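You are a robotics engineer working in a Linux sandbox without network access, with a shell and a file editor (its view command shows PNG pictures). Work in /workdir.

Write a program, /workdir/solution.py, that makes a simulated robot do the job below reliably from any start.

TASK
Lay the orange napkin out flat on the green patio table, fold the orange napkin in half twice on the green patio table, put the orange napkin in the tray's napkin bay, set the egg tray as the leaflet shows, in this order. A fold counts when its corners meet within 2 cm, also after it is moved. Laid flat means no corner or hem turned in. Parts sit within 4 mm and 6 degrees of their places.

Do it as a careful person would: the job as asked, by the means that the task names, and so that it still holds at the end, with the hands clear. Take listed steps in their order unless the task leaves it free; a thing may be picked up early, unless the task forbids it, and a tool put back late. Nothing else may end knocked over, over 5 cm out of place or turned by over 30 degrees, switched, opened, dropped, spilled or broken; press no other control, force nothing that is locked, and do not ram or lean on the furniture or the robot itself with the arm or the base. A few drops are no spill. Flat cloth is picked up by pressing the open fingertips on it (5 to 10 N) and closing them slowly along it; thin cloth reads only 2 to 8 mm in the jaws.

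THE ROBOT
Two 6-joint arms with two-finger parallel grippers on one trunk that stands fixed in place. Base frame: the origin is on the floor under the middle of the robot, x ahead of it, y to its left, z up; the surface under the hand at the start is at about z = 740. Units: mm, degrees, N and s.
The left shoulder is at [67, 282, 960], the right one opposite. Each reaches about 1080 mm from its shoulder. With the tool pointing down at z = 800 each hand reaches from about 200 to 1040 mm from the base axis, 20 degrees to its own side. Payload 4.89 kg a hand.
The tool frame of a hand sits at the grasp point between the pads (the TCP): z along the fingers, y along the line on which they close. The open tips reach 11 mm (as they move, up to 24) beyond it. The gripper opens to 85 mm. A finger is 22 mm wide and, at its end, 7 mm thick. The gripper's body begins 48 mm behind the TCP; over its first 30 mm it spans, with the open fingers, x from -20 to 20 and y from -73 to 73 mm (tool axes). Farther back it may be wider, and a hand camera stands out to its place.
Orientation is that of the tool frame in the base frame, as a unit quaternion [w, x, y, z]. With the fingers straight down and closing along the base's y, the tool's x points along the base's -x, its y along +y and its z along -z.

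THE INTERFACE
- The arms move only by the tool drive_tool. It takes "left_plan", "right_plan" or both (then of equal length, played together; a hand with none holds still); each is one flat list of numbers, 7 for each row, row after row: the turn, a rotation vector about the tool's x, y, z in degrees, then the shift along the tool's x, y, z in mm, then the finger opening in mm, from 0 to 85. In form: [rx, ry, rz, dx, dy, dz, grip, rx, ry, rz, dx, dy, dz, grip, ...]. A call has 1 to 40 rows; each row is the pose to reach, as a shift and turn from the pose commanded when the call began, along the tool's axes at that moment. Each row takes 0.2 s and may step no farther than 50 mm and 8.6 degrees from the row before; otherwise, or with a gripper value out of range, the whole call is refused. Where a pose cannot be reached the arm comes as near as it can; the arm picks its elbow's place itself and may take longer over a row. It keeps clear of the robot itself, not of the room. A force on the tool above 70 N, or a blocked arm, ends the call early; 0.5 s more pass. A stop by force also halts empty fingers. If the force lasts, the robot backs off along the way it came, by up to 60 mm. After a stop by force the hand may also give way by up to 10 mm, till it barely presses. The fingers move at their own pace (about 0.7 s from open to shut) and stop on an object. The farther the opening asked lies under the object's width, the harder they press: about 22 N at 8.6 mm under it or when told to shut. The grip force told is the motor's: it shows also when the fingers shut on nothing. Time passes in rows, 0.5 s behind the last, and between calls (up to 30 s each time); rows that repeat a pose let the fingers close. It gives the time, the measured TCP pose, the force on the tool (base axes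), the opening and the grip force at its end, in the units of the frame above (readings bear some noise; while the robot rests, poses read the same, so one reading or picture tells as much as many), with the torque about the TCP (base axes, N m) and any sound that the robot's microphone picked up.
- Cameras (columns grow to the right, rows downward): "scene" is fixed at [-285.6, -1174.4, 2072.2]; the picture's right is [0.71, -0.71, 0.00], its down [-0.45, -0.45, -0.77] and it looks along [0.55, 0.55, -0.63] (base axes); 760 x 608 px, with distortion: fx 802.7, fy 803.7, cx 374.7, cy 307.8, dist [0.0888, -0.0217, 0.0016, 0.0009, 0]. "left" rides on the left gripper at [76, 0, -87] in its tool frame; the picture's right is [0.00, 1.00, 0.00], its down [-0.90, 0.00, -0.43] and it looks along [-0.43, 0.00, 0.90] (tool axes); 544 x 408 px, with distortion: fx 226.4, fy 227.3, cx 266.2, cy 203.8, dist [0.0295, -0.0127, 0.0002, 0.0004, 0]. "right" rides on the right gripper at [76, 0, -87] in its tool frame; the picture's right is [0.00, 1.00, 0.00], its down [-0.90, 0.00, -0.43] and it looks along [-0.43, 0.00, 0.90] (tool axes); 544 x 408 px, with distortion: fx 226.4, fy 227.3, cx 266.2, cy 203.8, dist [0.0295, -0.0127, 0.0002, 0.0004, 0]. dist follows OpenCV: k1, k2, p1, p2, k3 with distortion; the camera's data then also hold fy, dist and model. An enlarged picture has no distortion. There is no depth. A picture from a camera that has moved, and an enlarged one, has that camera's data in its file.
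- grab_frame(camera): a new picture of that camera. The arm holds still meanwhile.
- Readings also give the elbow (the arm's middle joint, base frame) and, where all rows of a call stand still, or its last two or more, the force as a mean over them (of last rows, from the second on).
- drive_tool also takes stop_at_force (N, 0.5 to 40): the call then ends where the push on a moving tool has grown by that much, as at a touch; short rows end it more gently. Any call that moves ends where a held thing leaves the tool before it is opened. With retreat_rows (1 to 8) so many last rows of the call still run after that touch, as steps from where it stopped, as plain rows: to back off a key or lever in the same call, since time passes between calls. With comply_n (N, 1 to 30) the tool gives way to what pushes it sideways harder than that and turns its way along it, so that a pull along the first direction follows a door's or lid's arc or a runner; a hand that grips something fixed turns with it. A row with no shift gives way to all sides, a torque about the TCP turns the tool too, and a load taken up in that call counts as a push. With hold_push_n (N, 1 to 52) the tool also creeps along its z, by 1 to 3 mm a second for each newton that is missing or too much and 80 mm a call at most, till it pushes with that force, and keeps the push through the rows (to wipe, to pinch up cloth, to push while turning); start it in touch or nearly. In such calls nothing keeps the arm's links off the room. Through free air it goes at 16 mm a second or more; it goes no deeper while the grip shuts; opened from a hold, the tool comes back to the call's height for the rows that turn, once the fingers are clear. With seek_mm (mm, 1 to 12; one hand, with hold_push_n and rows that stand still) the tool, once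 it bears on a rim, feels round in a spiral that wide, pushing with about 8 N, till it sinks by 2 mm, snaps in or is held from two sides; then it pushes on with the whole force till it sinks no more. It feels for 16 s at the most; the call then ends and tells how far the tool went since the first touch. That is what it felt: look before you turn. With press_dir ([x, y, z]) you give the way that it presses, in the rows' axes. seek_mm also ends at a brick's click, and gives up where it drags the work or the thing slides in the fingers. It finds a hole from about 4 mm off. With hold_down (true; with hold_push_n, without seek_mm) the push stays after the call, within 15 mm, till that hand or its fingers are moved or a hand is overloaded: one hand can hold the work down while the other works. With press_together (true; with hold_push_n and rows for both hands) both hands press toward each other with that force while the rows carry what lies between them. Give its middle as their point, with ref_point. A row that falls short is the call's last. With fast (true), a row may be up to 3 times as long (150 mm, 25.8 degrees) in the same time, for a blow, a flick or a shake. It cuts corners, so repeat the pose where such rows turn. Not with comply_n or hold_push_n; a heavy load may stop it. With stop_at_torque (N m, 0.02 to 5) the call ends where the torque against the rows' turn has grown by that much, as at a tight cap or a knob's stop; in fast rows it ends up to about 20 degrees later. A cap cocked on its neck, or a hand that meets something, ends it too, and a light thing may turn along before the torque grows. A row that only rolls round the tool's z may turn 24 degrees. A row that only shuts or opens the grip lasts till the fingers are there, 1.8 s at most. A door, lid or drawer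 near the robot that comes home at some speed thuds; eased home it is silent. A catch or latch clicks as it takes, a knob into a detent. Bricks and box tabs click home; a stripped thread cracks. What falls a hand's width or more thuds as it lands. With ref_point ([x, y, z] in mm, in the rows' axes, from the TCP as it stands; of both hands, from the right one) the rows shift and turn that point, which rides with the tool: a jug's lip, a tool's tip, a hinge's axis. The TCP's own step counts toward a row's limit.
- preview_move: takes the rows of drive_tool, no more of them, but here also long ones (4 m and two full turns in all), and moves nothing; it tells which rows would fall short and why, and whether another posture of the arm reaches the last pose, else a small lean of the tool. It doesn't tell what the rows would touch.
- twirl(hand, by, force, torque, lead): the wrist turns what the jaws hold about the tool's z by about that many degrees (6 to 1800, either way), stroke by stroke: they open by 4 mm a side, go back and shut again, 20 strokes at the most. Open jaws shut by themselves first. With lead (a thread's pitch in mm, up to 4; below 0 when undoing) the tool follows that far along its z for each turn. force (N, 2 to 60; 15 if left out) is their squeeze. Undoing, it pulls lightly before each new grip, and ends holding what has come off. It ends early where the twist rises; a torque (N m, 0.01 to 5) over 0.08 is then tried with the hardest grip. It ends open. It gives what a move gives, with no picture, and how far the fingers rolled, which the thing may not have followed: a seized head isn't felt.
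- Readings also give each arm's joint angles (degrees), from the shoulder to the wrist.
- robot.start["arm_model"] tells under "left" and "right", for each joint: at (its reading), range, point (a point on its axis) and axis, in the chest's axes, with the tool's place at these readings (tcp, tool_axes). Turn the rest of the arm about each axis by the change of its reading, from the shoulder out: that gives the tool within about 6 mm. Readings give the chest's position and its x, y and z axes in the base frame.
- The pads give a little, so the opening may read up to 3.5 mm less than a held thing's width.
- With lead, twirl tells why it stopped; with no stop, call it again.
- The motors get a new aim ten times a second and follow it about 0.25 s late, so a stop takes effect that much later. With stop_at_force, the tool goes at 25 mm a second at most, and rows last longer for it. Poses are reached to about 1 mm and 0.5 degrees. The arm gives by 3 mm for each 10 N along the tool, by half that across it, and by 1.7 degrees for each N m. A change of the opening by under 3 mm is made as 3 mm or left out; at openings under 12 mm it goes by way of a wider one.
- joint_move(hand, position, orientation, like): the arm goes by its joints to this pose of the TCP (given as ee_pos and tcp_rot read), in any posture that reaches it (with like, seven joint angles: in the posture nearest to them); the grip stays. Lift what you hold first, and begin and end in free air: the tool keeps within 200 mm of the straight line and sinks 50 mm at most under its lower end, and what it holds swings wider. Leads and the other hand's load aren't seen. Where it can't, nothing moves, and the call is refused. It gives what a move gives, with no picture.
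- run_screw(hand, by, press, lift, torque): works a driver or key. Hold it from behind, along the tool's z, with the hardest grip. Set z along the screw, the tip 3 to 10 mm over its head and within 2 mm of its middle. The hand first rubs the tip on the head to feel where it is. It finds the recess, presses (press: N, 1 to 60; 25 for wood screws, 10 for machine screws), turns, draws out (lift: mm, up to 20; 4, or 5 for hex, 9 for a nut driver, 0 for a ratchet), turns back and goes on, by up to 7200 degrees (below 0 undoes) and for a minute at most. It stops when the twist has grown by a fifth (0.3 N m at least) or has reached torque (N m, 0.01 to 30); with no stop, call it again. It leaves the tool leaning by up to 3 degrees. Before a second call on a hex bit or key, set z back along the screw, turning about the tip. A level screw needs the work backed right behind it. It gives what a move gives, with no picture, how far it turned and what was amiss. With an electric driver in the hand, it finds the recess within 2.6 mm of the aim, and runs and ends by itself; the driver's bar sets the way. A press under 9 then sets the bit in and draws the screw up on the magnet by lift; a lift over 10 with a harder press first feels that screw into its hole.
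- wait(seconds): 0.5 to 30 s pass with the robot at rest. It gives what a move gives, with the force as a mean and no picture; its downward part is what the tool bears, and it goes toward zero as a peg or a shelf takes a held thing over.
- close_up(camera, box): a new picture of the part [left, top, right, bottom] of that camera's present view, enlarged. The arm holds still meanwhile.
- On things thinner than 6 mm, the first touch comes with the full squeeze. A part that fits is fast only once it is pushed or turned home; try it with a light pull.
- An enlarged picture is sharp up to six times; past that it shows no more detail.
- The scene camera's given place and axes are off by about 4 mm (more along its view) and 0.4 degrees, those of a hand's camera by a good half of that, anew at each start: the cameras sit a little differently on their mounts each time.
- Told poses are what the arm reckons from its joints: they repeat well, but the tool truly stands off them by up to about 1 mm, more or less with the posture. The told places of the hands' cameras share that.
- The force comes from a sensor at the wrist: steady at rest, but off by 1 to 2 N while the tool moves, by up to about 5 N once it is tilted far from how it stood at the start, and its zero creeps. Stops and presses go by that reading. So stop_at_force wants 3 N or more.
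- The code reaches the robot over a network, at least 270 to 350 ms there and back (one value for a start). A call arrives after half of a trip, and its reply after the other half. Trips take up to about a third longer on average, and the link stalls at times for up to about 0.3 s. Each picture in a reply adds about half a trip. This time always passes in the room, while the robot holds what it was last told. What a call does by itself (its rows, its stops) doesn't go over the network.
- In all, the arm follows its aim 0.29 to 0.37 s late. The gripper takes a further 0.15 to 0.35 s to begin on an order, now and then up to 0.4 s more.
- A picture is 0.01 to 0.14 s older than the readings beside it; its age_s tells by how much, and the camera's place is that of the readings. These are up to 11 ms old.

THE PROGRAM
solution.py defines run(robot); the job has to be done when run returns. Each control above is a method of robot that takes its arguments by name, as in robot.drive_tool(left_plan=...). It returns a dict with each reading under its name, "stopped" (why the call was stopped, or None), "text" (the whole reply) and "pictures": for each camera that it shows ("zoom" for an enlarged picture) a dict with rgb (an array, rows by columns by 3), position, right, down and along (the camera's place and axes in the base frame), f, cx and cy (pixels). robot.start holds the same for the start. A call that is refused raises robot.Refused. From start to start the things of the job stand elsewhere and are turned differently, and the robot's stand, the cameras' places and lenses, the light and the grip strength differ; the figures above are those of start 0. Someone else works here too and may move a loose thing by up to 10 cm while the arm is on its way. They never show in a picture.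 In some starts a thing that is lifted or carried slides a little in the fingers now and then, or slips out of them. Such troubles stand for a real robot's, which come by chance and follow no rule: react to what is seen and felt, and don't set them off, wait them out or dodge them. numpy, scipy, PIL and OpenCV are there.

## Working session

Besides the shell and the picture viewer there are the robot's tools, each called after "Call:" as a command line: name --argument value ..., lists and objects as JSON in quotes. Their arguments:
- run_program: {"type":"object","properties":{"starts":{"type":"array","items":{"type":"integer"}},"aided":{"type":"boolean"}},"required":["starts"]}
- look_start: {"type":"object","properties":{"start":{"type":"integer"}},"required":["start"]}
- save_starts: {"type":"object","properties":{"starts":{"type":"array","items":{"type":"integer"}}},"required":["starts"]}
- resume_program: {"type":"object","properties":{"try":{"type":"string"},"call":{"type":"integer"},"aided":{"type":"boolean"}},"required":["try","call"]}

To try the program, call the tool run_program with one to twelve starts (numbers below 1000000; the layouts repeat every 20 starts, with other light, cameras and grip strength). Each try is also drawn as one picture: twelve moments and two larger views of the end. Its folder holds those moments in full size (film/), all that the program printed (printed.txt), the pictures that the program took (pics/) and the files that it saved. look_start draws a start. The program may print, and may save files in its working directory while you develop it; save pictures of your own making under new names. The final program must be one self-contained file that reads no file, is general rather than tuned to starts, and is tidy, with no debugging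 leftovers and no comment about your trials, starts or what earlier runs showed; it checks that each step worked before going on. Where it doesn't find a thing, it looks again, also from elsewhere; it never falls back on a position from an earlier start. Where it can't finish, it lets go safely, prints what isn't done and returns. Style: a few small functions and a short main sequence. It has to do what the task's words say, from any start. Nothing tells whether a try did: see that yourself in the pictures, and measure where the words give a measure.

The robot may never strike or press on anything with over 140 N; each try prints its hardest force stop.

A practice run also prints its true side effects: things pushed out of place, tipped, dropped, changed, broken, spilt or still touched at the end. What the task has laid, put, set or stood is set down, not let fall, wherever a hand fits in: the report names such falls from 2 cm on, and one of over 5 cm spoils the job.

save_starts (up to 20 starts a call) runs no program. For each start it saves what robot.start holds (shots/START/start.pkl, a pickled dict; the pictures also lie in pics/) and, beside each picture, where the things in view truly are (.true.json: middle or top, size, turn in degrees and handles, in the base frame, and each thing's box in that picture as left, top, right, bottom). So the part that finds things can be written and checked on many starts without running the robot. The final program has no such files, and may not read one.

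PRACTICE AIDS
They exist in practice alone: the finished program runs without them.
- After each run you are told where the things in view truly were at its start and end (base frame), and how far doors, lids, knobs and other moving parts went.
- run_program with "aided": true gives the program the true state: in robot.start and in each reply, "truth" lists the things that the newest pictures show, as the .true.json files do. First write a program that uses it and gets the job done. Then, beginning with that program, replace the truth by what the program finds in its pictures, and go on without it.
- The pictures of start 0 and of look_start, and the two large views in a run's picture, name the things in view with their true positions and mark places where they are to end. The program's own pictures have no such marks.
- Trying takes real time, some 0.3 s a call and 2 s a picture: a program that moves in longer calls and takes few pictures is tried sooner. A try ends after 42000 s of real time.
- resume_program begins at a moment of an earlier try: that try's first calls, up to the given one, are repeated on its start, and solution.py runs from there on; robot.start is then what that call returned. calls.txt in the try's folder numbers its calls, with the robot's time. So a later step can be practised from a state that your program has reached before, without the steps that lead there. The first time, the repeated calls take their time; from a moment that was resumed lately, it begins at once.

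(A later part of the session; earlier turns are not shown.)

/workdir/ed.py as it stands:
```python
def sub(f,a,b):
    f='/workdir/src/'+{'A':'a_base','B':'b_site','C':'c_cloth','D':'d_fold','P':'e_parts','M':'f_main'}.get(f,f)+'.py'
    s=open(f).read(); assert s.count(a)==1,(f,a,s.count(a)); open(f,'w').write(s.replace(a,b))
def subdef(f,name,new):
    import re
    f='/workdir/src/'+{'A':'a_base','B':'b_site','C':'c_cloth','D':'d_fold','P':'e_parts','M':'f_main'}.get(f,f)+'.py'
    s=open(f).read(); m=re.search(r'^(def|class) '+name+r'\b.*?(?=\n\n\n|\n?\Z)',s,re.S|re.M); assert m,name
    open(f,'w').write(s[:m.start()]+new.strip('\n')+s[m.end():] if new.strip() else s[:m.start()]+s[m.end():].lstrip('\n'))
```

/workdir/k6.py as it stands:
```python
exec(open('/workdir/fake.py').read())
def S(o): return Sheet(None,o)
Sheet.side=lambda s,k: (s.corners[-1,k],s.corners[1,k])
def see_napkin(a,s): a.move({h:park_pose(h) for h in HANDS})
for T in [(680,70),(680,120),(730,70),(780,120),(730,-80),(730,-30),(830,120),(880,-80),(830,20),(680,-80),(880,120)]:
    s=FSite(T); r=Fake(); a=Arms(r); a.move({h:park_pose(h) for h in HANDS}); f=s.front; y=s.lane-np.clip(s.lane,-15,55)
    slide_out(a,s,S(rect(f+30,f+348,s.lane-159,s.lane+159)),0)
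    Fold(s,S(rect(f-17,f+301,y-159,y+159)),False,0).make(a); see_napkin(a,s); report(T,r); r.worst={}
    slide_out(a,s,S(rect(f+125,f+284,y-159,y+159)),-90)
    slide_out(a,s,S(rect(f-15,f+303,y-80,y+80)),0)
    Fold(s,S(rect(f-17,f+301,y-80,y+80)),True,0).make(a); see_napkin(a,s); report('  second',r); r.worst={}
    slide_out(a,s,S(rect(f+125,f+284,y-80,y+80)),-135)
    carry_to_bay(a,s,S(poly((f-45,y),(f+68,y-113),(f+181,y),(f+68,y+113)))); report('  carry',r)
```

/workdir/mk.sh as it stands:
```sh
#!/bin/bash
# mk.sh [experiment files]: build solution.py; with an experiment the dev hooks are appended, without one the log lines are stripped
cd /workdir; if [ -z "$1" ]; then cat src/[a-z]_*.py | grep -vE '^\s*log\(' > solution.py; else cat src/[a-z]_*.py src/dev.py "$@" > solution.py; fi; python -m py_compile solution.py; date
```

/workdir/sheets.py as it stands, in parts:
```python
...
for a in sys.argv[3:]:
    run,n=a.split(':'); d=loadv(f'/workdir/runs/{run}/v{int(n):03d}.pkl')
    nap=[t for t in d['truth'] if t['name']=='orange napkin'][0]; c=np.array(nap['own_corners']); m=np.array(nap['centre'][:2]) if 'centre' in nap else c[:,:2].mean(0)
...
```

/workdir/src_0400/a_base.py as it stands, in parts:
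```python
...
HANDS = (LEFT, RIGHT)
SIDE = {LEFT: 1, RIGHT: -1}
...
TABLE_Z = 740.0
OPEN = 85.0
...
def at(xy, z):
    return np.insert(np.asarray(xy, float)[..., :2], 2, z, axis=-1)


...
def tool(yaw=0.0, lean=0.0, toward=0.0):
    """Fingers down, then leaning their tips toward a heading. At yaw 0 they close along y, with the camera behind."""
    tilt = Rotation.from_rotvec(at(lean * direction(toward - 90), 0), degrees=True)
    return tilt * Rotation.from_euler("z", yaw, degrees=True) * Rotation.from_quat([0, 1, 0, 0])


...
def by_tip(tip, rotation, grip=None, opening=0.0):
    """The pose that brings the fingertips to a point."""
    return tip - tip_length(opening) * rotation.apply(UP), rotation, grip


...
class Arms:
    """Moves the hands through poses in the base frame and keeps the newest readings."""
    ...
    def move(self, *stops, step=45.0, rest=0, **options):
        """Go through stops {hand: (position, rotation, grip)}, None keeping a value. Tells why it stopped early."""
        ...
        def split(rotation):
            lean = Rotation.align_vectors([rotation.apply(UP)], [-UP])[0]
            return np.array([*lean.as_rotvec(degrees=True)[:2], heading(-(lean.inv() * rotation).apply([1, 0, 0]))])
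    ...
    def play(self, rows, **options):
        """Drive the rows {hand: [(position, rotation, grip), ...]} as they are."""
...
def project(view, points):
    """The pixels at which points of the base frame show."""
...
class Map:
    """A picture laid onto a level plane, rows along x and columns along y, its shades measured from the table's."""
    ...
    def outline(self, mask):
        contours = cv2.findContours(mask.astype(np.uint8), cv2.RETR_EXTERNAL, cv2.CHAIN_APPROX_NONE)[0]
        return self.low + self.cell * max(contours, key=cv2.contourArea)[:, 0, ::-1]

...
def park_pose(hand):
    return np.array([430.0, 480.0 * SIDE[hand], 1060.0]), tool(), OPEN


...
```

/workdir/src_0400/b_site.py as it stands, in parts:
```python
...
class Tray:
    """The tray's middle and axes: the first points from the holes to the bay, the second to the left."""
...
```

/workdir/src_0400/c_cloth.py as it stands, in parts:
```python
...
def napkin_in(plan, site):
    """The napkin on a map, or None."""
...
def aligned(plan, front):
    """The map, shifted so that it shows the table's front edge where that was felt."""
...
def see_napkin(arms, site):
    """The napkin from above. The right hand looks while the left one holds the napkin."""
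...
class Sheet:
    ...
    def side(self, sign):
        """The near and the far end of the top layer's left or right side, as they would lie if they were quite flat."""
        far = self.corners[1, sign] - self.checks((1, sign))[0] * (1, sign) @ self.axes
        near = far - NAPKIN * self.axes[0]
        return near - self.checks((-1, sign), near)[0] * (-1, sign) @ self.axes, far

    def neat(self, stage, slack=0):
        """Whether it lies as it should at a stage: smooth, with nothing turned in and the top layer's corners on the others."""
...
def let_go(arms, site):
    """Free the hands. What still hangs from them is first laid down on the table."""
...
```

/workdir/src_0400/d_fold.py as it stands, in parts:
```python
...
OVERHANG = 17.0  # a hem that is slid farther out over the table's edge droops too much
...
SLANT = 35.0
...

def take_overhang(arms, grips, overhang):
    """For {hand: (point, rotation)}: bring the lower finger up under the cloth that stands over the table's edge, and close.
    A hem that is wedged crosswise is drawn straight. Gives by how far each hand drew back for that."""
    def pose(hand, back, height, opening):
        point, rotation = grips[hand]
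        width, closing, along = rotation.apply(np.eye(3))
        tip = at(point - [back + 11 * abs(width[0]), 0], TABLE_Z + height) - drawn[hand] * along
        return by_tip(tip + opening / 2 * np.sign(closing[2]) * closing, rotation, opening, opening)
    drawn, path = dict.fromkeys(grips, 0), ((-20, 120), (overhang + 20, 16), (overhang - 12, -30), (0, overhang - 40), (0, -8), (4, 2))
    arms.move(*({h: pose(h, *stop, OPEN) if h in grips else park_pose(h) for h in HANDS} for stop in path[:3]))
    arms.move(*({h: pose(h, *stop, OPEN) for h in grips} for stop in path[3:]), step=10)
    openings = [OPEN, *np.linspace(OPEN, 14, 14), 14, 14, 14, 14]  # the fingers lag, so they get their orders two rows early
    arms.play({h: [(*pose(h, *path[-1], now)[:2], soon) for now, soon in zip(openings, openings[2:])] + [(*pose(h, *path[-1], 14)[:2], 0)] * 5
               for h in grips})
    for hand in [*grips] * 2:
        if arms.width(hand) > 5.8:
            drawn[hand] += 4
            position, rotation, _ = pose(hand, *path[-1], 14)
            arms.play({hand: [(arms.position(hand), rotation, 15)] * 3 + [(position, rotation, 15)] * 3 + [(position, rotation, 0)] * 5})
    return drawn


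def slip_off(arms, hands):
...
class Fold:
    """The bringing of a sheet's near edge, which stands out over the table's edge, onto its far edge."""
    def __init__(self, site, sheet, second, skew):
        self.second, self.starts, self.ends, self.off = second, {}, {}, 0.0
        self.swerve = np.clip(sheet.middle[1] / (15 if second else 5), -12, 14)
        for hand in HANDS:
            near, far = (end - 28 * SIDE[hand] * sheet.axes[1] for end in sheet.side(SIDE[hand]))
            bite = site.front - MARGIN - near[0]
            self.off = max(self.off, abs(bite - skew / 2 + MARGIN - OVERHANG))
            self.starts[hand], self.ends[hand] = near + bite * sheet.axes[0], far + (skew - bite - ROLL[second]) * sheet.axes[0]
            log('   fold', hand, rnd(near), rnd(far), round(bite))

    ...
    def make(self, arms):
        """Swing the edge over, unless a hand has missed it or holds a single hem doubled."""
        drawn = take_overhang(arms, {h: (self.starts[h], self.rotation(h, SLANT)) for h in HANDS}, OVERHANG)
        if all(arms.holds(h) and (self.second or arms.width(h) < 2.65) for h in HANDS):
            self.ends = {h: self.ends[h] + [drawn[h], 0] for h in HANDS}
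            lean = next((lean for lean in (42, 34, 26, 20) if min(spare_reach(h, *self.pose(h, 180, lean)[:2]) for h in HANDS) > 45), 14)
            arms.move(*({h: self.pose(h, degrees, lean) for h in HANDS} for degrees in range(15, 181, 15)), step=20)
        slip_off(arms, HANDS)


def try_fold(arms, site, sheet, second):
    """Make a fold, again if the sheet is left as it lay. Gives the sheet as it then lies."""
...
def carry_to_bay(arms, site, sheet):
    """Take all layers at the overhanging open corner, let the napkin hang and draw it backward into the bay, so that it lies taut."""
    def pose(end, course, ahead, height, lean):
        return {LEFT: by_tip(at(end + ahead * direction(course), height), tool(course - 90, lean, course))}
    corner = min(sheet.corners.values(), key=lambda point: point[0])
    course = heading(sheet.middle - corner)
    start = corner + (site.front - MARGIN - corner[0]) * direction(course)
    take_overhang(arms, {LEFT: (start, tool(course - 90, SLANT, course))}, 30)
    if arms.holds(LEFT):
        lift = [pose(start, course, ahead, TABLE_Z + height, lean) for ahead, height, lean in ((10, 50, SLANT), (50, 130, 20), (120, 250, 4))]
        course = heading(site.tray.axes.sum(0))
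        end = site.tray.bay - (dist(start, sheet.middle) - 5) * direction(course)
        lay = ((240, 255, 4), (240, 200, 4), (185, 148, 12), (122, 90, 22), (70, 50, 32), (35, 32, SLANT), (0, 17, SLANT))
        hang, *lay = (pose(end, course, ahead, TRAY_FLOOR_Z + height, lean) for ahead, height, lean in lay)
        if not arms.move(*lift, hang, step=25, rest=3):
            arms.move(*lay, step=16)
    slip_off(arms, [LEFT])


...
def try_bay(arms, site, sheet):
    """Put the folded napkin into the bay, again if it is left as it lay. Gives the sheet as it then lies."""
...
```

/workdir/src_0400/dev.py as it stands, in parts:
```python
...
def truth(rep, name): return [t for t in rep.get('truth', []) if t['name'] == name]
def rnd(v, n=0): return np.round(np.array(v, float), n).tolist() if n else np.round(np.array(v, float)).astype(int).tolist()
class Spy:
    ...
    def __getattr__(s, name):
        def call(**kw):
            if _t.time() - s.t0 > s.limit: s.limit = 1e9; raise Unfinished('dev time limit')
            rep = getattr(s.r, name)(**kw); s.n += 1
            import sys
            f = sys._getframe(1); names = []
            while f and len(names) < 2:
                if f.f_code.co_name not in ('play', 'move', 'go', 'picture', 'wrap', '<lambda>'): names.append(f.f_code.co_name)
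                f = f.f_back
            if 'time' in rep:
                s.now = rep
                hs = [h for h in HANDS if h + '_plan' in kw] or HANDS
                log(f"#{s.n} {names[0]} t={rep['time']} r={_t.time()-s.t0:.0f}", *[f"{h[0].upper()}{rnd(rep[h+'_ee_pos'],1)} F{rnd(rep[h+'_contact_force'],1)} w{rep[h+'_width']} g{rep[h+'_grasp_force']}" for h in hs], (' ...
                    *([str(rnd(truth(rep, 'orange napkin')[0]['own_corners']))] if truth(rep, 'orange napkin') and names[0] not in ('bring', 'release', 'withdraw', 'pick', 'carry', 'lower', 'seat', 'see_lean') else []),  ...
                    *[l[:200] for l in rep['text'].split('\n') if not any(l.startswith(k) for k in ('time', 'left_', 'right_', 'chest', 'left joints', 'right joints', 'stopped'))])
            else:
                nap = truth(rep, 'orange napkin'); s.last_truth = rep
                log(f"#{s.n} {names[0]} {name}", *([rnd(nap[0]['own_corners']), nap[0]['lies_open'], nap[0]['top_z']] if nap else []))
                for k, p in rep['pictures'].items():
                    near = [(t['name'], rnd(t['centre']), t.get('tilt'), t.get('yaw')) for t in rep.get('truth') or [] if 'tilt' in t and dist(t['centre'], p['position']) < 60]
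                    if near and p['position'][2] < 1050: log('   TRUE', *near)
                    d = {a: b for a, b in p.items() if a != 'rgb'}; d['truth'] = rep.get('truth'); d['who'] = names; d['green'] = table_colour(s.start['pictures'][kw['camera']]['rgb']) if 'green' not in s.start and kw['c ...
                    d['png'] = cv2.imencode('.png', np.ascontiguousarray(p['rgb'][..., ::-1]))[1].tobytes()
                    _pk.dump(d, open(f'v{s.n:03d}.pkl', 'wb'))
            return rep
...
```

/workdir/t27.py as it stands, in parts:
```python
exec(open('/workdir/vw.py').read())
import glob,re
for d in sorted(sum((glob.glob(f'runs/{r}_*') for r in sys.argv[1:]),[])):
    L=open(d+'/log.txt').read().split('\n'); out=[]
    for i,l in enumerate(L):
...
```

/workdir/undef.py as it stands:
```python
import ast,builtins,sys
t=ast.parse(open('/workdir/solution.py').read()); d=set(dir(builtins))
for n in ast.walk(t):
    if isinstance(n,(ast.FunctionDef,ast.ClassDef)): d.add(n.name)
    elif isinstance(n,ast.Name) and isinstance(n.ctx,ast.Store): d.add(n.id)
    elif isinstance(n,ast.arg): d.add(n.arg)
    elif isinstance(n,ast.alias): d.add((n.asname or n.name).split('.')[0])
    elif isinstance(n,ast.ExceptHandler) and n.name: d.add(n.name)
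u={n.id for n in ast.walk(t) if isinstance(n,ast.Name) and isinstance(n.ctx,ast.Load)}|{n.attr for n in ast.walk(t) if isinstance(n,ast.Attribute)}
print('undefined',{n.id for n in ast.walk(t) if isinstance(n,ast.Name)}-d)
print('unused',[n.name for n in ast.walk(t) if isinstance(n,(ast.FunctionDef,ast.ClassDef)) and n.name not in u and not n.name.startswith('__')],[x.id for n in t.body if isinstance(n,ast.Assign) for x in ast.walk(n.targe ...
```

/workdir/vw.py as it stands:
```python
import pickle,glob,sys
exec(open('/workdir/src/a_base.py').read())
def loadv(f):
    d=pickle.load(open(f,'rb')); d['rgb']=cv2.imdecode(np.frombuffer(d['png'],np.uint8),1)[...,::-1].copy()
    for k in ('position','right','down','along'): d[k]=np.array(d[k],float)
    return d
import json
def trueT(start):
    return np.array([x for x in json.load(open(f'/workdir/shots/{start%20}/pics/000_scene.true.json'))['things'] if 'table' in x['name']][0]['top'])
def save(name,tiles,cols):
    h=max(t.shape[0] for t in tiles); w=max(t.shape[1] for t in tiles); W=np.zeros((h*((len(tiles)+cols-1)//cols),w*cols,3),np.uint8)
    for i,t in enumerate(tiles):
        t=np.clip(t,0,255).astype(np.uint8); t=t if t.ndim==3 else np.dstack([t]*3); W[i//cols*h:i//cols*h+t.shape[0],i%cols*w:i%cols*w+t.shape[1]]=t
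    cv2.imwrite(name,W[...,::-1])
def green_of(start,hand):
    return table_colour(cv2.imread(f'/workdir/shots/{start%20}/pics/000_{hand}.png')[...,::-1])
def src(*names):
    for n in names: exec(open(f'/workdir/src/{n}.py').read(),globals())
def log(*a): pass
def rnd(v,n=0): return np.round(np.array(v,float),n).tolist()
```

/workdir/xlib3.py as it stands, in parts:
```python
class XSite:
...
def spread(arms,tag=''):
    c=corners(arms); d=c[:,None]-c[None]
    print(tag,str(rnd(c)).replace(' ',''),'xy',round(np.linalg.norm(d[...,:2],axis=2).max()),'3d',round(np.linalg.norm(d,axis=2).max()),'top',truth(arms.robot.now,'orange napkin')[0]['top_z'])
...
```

```bash
cd /workdir && cat > t28.py <<'E'
"""t28.py out run:call ... : the near hem at the table's edge, rectified, with the true corners"""
exec(open('/workdir/vw.py').read())
tiles=[]
for a in sys.argv[2:]:
    run,n=a.split(':'); d=f'/workdir/runs/{run[:3]}_start{run[4:]}'; v=loadv(d+f'/v{int(n):03d}.pkl')
    front=float([l for l in open(d+'/log.txt') if l.startswith('   front')][0].split()[-1])
    c=np.array([t for t in v['truth'] if t['name']=='orange napkin'][0]['own_corners'],float); ym=c[:,1].mean(); k=2.2
    xs,ys=np.meshgrid(front+45-np.arange(int(80*k))/k,ym+180-np.arange(int(360*k))/k,indexing='ij')
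    px=project(v,np.dstack([xs,ys,np.full(xs.shape,740.)])).astype(np.float32); im=cv2.remap(v['rgb'],px,None,cv2.INTER_CUBIC)
    for p in c:
        if p[0]<front+30: q=(int((ym+180-p[1])*k),int((front+45-p[0])*k)); cv2.circle(im,q,2,(0,0,255),-1); cv2.putText(im,'%d'%(p[2]-740),(q[0]-10,q[1]+25),0,.45,(0,255,255),1)
    cv2.putText(im,a,(350,14),0,.5,(255,255,255),1); tiles.append(im)
save(sys.argv[1],tiles,2)
E
rm -f v/a.png; python t28.py v/a.png 050/142:147 050/136:138 050/139:123 050/126:182 050/126:320 050/121:170 050/133:273 050/137:132 050/143:209 050/132:115 050/105:127 050/136:251
```

```text
(no output)
```

View /workdir/v/a.png

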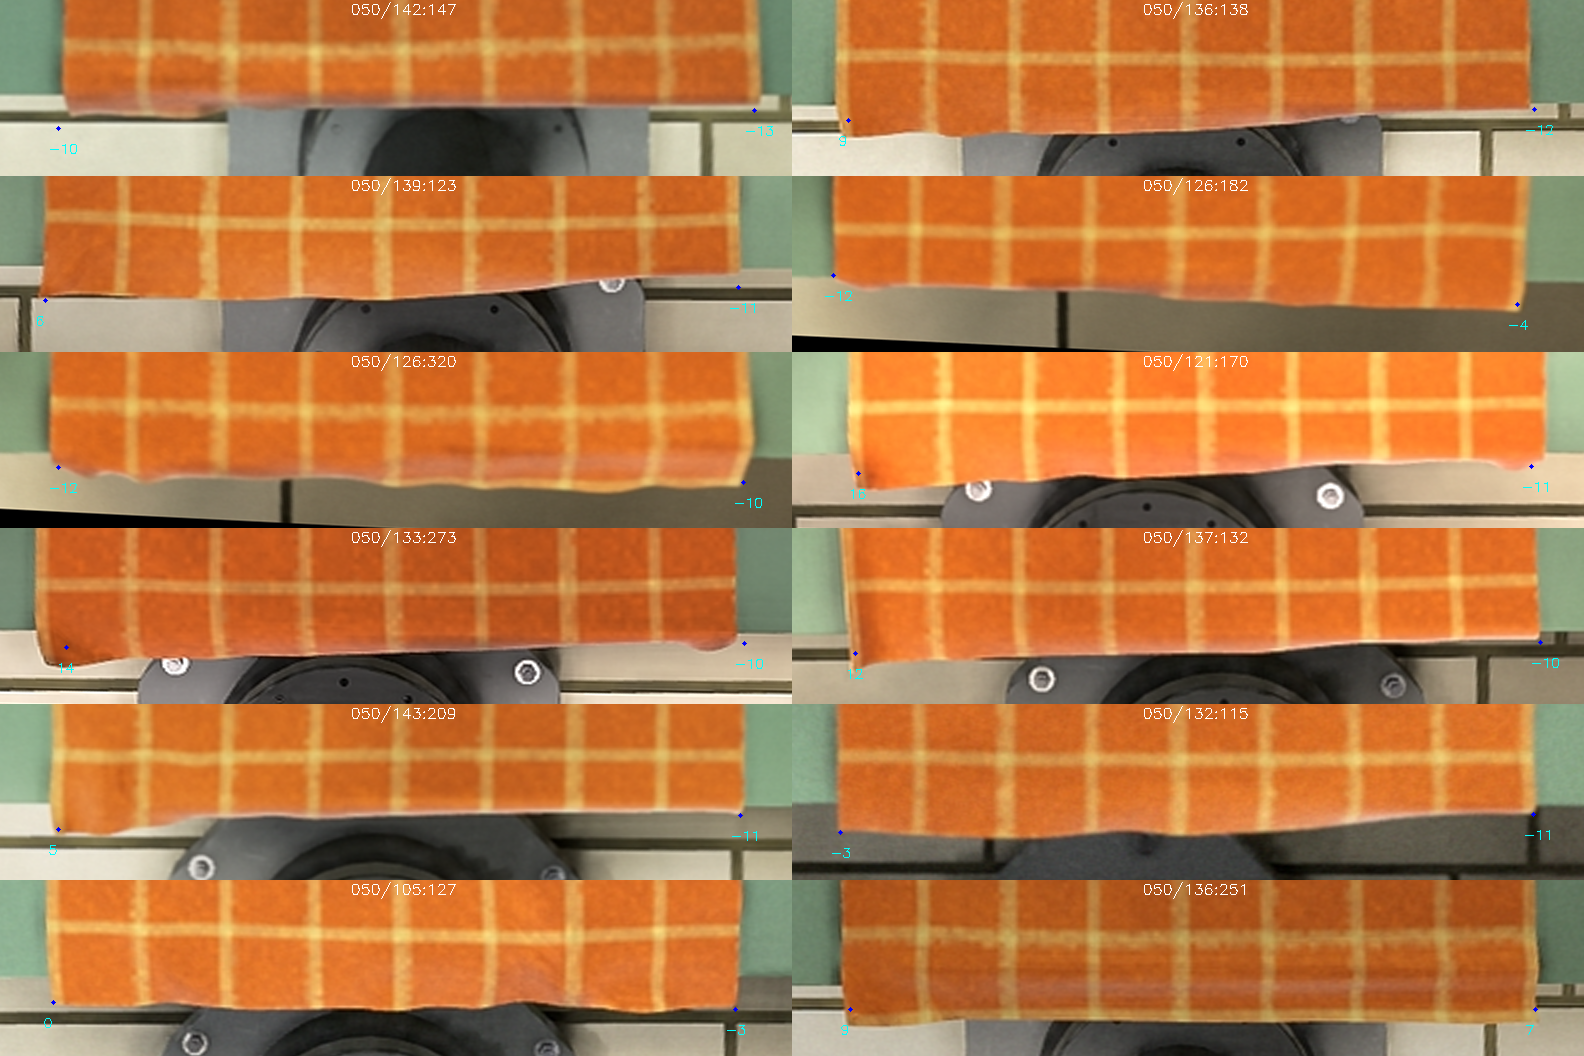

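```bash
cd /workdir && cat > t29.py <<'E'
"""droop of the near hem as seen, beside the truth"""
exec(open('/workdir/vw.py').read()); src('b_site','c_cloth','d_fold')
import re
rows=[]
for d in sorted(sum((glob.glob(f'runs/{r}_*') for r in sys.argv[1:]),[])):
    L=open(d+'/log.txt').read().split('\n'); front=float([l for l in L if l.startswith('   front')][0].split()[-1]); T=trueT(int(d.split('start')[1]))
    class S: pass
    site=S(); site.front=front; site.lane=T[1]+10; site.tray=Tray(T[:2]+[-142,338],0,(0,0))
    for i,l in enumerate(L):
        if l.startswith('   fold right') and ' take_overhang ' in L[i+1]:
            n=int(L[i+1].split()[0][1:])-1; v=loadv(d+f'/v{n:03d}.pkl')
            low,high=np.array([site.front-60,site.lane-260]),np.array([site.front+450,site.lane+220])
            sh=napkin_in(aligned(Map(v,low-[35,70],high+[70,110]),front),site)
            c=np.array([t for t in v['truth'] if t['name']=='orange napkin'][0]['own_corners'],float); c=c[c[:,0]<front+30]
            if sh.size[1]<200: continue
            for h in HANDS:
                near=sh.side(SIDE[h])[0]-28*SIDE[h]*sh.axes[1]
                hem=sh.outline[np.abs(sh.outline[:,1]-near[1])<8,0].min(); p=c[np.argmax(SIDE[h]*c[:,1])]
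                rows.append((round(hem-near[0]),f"{d[5:8]}/{d[-3:]}#{n}{h[0]} vis{front-hem:.0f} ({front-p[0]:.0f},{p[2]-740:.0f})"))
for k in sorted(set(r[0] for r in rows)): print(k,*[r[1] if k>4 else r[1].split()[-1] for r in rows if r[0]==k],sep='  ')
E
python t29.py 043 050
```

```text
-3  (20,7)
-1  (17,-3)  (20,-2)  (15,-1)  (14,9)
0  (14,11)  (20,8)
1  (8,14)  (13,3)  (17,-2)  (14,-3)
2  (18,-2)  (15,-4)  (12,0)  (20,5)  (18,-1)  (20,-2)
3  (7,7)  (20,-4)  (16,-5)  (11,9)  (14,-3)  (17,7)  (10,16)  (17,5)  (18,2)  (10,14)  (8,-6)  (12,6)
4  (11,9)  (10,8)  (12,-5)  (19,-3)  (11,-5)  (16,0)  (13,-4)  (13,-7)  (12,6)  (11,2)
5  043/105#143l vis8 (4,-10)  043/107#168l vis11 (13,-6)  043/110#126l vis13 (16,-1)  043/112#106l vis11 (13,-3)  050/105#127l vis11 (11,0)  050/126#467l vis11 (16,-5)  050/126#467r vis11 (16,-4)  050/132#115l vis12 (13,-3)  050/136#138l vis12 (10,9)  050/136#251r vis13 (14,7)  050/137#132l vis12 (12,12)  050/141#334l vis10 (7,-4)  050/143#209l vis12 (12,5)
7  043/119#147l vis11 (7,16)
8  043/102#162l vis9 (13,-9)  043/111#308l vis10 (12,-7)  043/111#559r vis13 (16,-2)  050/126#667r vis10 (16,-4)
9  043/107#329r vis6 (7,-13)  043/111#299l vis8 (11,-7)  050/126#320r vis10 (14,-10)
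10  043/107#320r vis7 (8,-13)  050/126#320l vis6 (7,-12)
11  043/111#442r vis7 (18,-5)
12  043/107#329l vis8 (13,-8)  043/111#308r vis5 (11,-2)  043/119#468l vis4 (5,-13)
13  043/107#320l vis6 (14,-9)
14  043/102#412l vis4 (14,-2)  050/121#170r vis2 (7,-11)  050/133#273r vis3 (8,-10)  050/142#147l vis3 (13,-10)  050/142#147r vis3 (5,-13)
15  043/102#162r vis4 (8,-12)  043/105#280r vis6 (15,-4)  043/119#485r vis3 (7,-12)  050/139#123r vis2 (6,-11)
16  043/119#147r vis1 (7,-10)  043/119#468r vis5 (10,-12)  050/126#182l vis1 (0,-12)  050/132#115r vis2 (5,-11)  050/136#138r vis1 (5,-12)  050/137#132r vis-0 (7,-10)
17  043/111#299r vis0 (9,-7)  050/143#209r vis-0 (6,-11)
18  043/105#143r vis3 (10,-17)  043/119#485l vis4 (2,-9)
```

```bash
cd /workdir && PYTHONPATH=. python - <<'E'
from ed import *
subdef('D','take_overhang','''def take_overhang(arms, grips, overhang):
    """For {hand: (point, rotation, droop)}: bring the lower finger up under the cloth that stands over the table's edge, and close.
    A hem that droops is lifted higher, till it points outward. Gives by how far each hand drew back to get a wedged hem straight."""
    def pose(hand, stop, opening):
        point, rotation, droop = grips[hand]
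        back, height = np.add(path[stop], droop * np.array(bulge[stop]))
        width, closing, along = rotation.apply(np.eye(3))
        tip = at(point - [back + 11 * abs(width[0]), 0], TABLE_Z + height) - drawn[hand] * along
        return by_tip(tip + opening / 2 * np.sign(closing[2]) * closing, rotation, opening, opening)
    path = ((-20, 120), (overhang + 20, 16), (overhang - 12, -30), (0, overhang - 40), (0, -8), (4, 2), (4, 2))
    bulge, drawn = ((0, 0), (0, 0), (0, 0), (0, 3), (3.5, 0), (0.5, 0), (-2, 12)), dict.fromkeys(grips, 0)
    arms.move(*({h: pose(h, stop, OPEN) if h in grips else park_pose(h) for h in HANDS} for stop in range(3)))
    arms.move(*({h: pose(h, stop, OPEN) for h in grips} for stop in range(3, 7)), step=10)
    openings = [OPEN, *np.linspace(OPEN, 14, 14), 14, 14, 14, 14]  # the fingers lag, so they get their orders two rows early
    arms.play({h: [(*pose(h, -1, now)[:2], soon) for now, soon in zip(openings, openings[2:])] + [(*pose(h, -1, 14)[:2], 0)] * 5 for h in grips})
    for hand in [*grips] * 2:
        if arms.width(hand) > 5.8:
            drawn[hand] += 4
            position, rotation, _ = pose(hand, -1, 14)
            arms.play({hand: [(arms.position(hand), rotation, 15)] * 3 + [(position, rotation, 15)] * 3 + [(position, rotation, 0)] * 5})
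    return drawn
''')
sub('D',"self.second, self.starts, self.ends, self.off = second, {}, {}, 0.0","self.second, self.starts, self.ends, self.droops, self.off = second, {}, {}, {}, 0.0")
sub('D',"""            log('   fold', hand, rnd(near), rnd(far), round(bite))""","""            hem = sheet.outline[np.abs(sheet.outline[:, 1] - near[1]) < 12, 0].min(initial=site.front)
            self.droops[hand] = np.clip((hem - near[0] - 6) / 5, 0, 1)
            log('   droop', hand, round(hem - near[0]))
            log('   fold', hand, rnd(near), rnd(far), round(bite))""")
sub('D',"self.rotation(h, SLANT)) for h in HANDS}, OVERHANG)","self.rotation(h, SLANT), self.droops[h]) for h in HANDS}, OVERHANG)")
sub('D',"(start, tool(course - 90, SLANT, course))}, 30)","(start, tool(course - 90, SLANT, course), 0)}, 30)")
import re
s=open('src/d_fold.py').read()
s=s.replace("            log('   droop', hand, round(hem - near[0]))\n","").replace("rnd(near), rnd(far), round(bite))","rnd(near), rnd(far), round(bite)); log('   droop', round(hem - near[0])) if hand == 'x' else 0")
s=s.replace("; log('   droop', round(hem - near[0])) if hand == 'x' else 0","")
open('src/d_fold.py','w').write(s)
E
cat > x15.py <<'E'
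CASES = {142: ((680, 120), 320.2), 136: ((730, 70), 369.8), 126: ((880, -80), 519.4), 139: ((730, -30), 369.7)}
_to = take_overhang
def take_overhang(arms, grips, o):
    r = _to(arms, grips, o); spread(arms, ' gripped %s' % [(arms.width(h), r[h], grips[h][2]) for h in grips]); return r
def run(robot):
    s = Spy(robot); c = np.array(truth(s.last_truth, 'orange napkin')[0]['own_corners'])
    T, front = min(CASES.values(), key=lambda k: abs(k[1] + 140 - c[:, 0].mean()) + abs(k[0][1] + 10 - np.clip(k[0][1] + 10, -15, 55) - c[:, 1].mean()))
    robot = s; arms = Arms(robot); site = XSite(T); site.front = front
    sheet = see_napkin(arms, site); spread(arms, "flat")
    Fold(site, sheet, False, 0.0).make(arms); let_go(arms, site)
    sheet = see_napkin(arms, site); print(sheet.neat(1)); spread(arms, 'fold1')
E
./mk.sh xlib3.py x15.py; python undef.py; sed -n 145,150p runs/050_start142/calls.txt; grep -E '^#14[5-8] ' runs/050_start142/log.txt | cut -c1-200
```

```text
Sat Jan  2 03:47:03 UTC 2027
undefined {'flap'}
unused ['true_T', 'SNAP', 'begin', 'side_shot', 'hang_fold', 'carry2', 'after', 'wipe', 'nudge', 'iron', 'press', 'corner_drag', 'scene'] []
145 396.7 s drive_tool
146 400.1 s drive_tool
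147 400.7 s close_up
148 405.8 s drive_tool
149 407.8 s drive_tool
150 414.1 s drive_tool
#145 slide t=396.7 r=930 L[353.2, 180.6, 858.9] F[0.4, -0.6, -0.7] w55.1 g0.1 R[355.8, -33.0, 858.9] F[0.2, 0.2, -0.9] w55.8 g0.1  [[315, -84, 727], [307, 232, 730], [613, 237, 750], [613, -70, 752]]
#146 bring t=400.1 r=932 L[577.2, 109.1, 1161.2] F[0.7, -0.1, -0.2] w83.3 g0.1 R[428.6, -479.5, 1060.1] F[-0.4, 0.7, 0.0] w83.6 g0.1 
#147 see_napkin close_up [[315, -84, 727], [307, 232, 730], [613, 237, 750], [613, -70, 752]] 0.96 752.0
#148 take_overhang t=405.8 r=937 L[342.3, 201.6, 742.8] F[0.2, 1.1, 1.2] w83.3 g0.2 R[341.2, -57.9, 743.3] F[-0.3, 0.4, 1.5] w83.6 g0.1  [[315, -84, 727], [307, 232, 730], [613, 237, 750], [613, -70, 
```

Call:
resume_program --try "050_start142" --call 146 --aided true

```text
start 142: the program ran to its end; ended at 437 s after 15 calls; force stops 0; side effects: none; picture: runs/051_start142/film.png
truly, at the start (base frame, mm): orange napkin middle [588.0, 135.0, 758.0], its own corners [[568.0, 170.0, 741.0], [500.0, 118.0, 741.0], [657.0, 55.0, 741.0], [707.0, 146.0, 752.0]], 24% lying open; green patio table top [680.0, 120.0, 740.0], turned -90.0 degrees; tray's napkin bay top [599.0, 458.0, 746.0], turned -90.0 degrees; egg cup middle [692.0, -62.0, 762.0], turned 0.0 degrees; boiled egg middle [460.0, -30.0, 768.0], turned -3.0 degrees; egg cup middle [523.0, -249.0, 762.0], turned -174.0 degrees; boiled egg middle [536.0, -40.0, 768.0], turned -69.0 degrees; salt pot middle [367.0, -216.0, 767.0], turned -104.0 degrees; pepper pot middle [507.0, -184.0, 767.0], turned -33.0 degrees; honey pot middle [609.0, -350.0, 762.0], turned -89.0 degrees; honey pot lid middle [378.0, 26.0, 756.0], turned -165.0 degrees; egg tray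 middle [538.0, 458.0, 753.0], turned -90.0 degrees; leaflet middle [886.0, -191.0, 873.0], turned -94.0 degrees
truly, at the end (base frame, mm): orange napkin middle [543.0, 79.0, 742.0], its own corners [[618.0, -75.0, 754.0], [619.0, 234.0, 745.0], [618.0, 237.0, 744.0], [616.0, -71.0, 750.0]], 50% lying open; green patio table top [680.0, 120.0, 740.0], turned -90.0 degrees; tray's napkin bay top [599.0, 458.0, 746.0], turned -90.0 degrees; egg cup middle [695.0, -315.0, 762.0], turned -76.0 degrees; boiled egg middle [484.0, -343.0, 768.0], turned -3.0 degrees; egg cup middle [523.0, -249.0, 762.0], turned -174.0 degrees; boiled egg middle [429.0, -273.0, 768.0], turned -69.0 degrees; salt pot middle [367.0, -216.0, 767.0], turned -104.0 degrees; pepper pot middle [507.0, -184.0, 767.0], turned -33.0 degrees; honey pot middle [609.0, -350.0, 762.0], turned -89.0 degrees; honey pot lid middle [388.0, -357.0, 756.0], turned -165.0 degrees; divider board middle [485.0, -613.0, 776.0], turned -90.0 degrees; grooved shelf board middle [535.0, -660.0, 776.0], turned -90.0 degrees; cane plate middle [398.0, -660.0, 757.0], turned -90.0 degrees; divider board middle [485.0, -707.0, 776.0], turned -90.0 degrees; plain shelf board middle [585.0, -660.0, 776.0], turned -90.0 degrees
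flat [[315,-84,727],[307,232,730],[613,237,750],[613,-70,752]] xy 438 3d 439 top 752.0
 gripped [(1.7, 0, np.float64(1.0)), (1.7, 0, np.float64(1.0))] [[312,-75,772],[311,222,771],[613,237,750],[612,-71,752]] xy 434 3d 434 top 772.0
True
fold1 [[618,-75,754],[619,234,745],[618,237,744],[616,-71,750]] xy 312 3d 312 top 754.0
```

```bash
cd /workdir && cat >> x15.py <<'E'
    sheet = try_fold(arms, site, sheet, True); print(sheet.neat(2)); spread(arms, 'fold2')
    sheet = try_bay(arms, site, sheet); print(sheet.neat(3)); spread(arms, 'bay')
E
./mk.sh xlib3.py x15.py; sed -n 180,183p runs/050_start126/calls.txt
```

```text
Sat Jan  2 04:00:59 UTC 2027
180 490.3 s drive_tool
181 493.1 s drive_tool
182 493.6 s close_up
183 498.7 s drive_tool
```

Call:
resume_program --try "050_start126" --call 181 --aided true

```text
start 126: the program ran to its end; ended at 672 s after 58 calls; force stops 0; side effects: none; picture: runs/052_start126/film.png
truly, at the start (base frame, mm): orange napkin middle [834.0, -13.0, 760.0], its own corners [[801.0, 9.0, 741.0], [784.0, -100.0, 741.0], [921.0, -27.0, 741.0], [938.0, 55.0, 741.0]], 25% lying open; green patio table top [880.0, -80.0, 740.0], turned -90.0 degrees; tray's napkin bay top [799.0, 258.0, 746.0], turned -90.0 degrees; egg cup middle [704.0, -330.0, 762.0], turned -99.0 degrees; boiled egg middle [809.0, -227.0, 768.0], turned -131.0 degrees; egg cup middle [605.0, -270.0, 762.0], turned 107.0 degrees; boiled egg middle [853.0, -513.0, 768.0], turned -166.0 degrees; salt pot middle [579.0, -550.0, 767.0], turned 155.0 degrees; pepper pot middle [923.0, -189.0, 767.0], turned 147.0 degrees; honey pot middle [768.0, -527.0, 762.0], turned 144.0 degrees; honey pot lid middle [701.0, -237.0, 756.0], turned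 3.0 degrees; egg tray middle [738.0, 258.0, 753.0], turned -90.0 degrees
truly, at the end (base frame, mm): orange napkin middle [794.0, 256.0, 750.0], its own corners [[714.0, 183.0, 754.0], [722.0, 183.0, 750.0], [726.0, 183.0, 751.0], [720.0, 178.0, 751.0]], 26% lying open; green patio table top [880.0, -80.0, 740.0], turned -90.0 degrees; tray's napkin bay top [799.0, 258.0, 746.0], turned -90.0 degrees; egg cup middle [710.0, -392.0, 762.0], turned -69.0 degrees; boiled egg middle [918.0, -574.0, 768.0], turned -116.0 degrees; egg cup middle [610.0, -392.0, 762.0], turned 107.0 degrees; boiled egg middle [853.0, -513.0, 768.0], turned -166.0 degrees; salt pot middle [579.0, -550.0, 767.0], turned 155.0 degrees; pepper pot middle [835.0, -603.0, 767.0], turned 156.0 degrees; honey pot middle [768.0, -527.0, 762.0], turned 144.0 degrees; honey pot lid middle [681.0, -476.0, 756.0], turned 19.0 degrees; egg tray middle [738.0, 258.0, 753.0], turned -90.0 degrees
flat [[823,-217,741],[810,77,753],[519,97,728],[506,-214,736]] xy 437 3d 437 top 756.0
 gripped [(1.8, 0, np.float64(1.0)), (1.8, 0, np.float64(0.0))] [[823,-217,741],[810,77,753],[515,94,766],[511,-213,752]] xy 438 3d 438 top 766.0
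True
fold1 [[824,-217,741],[812,83,753],[804,90,762],[818,-218,743]] xy 308 3d 309 top 762.0
 gripped [(2.1, 0, np.float64(0.0)), (2.1, 0, np.float64(0.0))] [[512,-137,752],[805,-122,753],[811,-116,762],[512,-130,757]] xy 300 3d 300 top 762.0
True
fold2 [[819,-139,752],[817,-129,747],[818,-126,748],[825,-133,749]] xy 13 3d 14 top 769.0
 gripped [(3.1, 0, 0)] [[505,-52,771],[510,-57,761],[511,-59,761],[506,-60,768]] xy 9 3d 14 top 771.0
True
bay [[714,183,754],[722,183,750],[726,183,751],[720,178,751]] xy 12 3d 12 top 777.0
```

```bash
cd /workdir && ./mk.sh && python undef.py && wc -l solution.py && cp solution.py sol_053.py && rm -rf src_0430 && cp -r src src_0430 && python k6.py 2>&1 | tail -5 | cut -c1-200
```

```text
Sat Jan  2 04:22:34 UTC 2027
undefined set()
unused [] []
1464 solution.py
  carry
(880, 120)
  second
  carry 
    carry_to_bay: err 7 ('l', [922.0, 581.0, 1025.0], [-19.0, 61.0, 15.0, 80.0, 92.0, -64.0]) clear 329 dq 11
```

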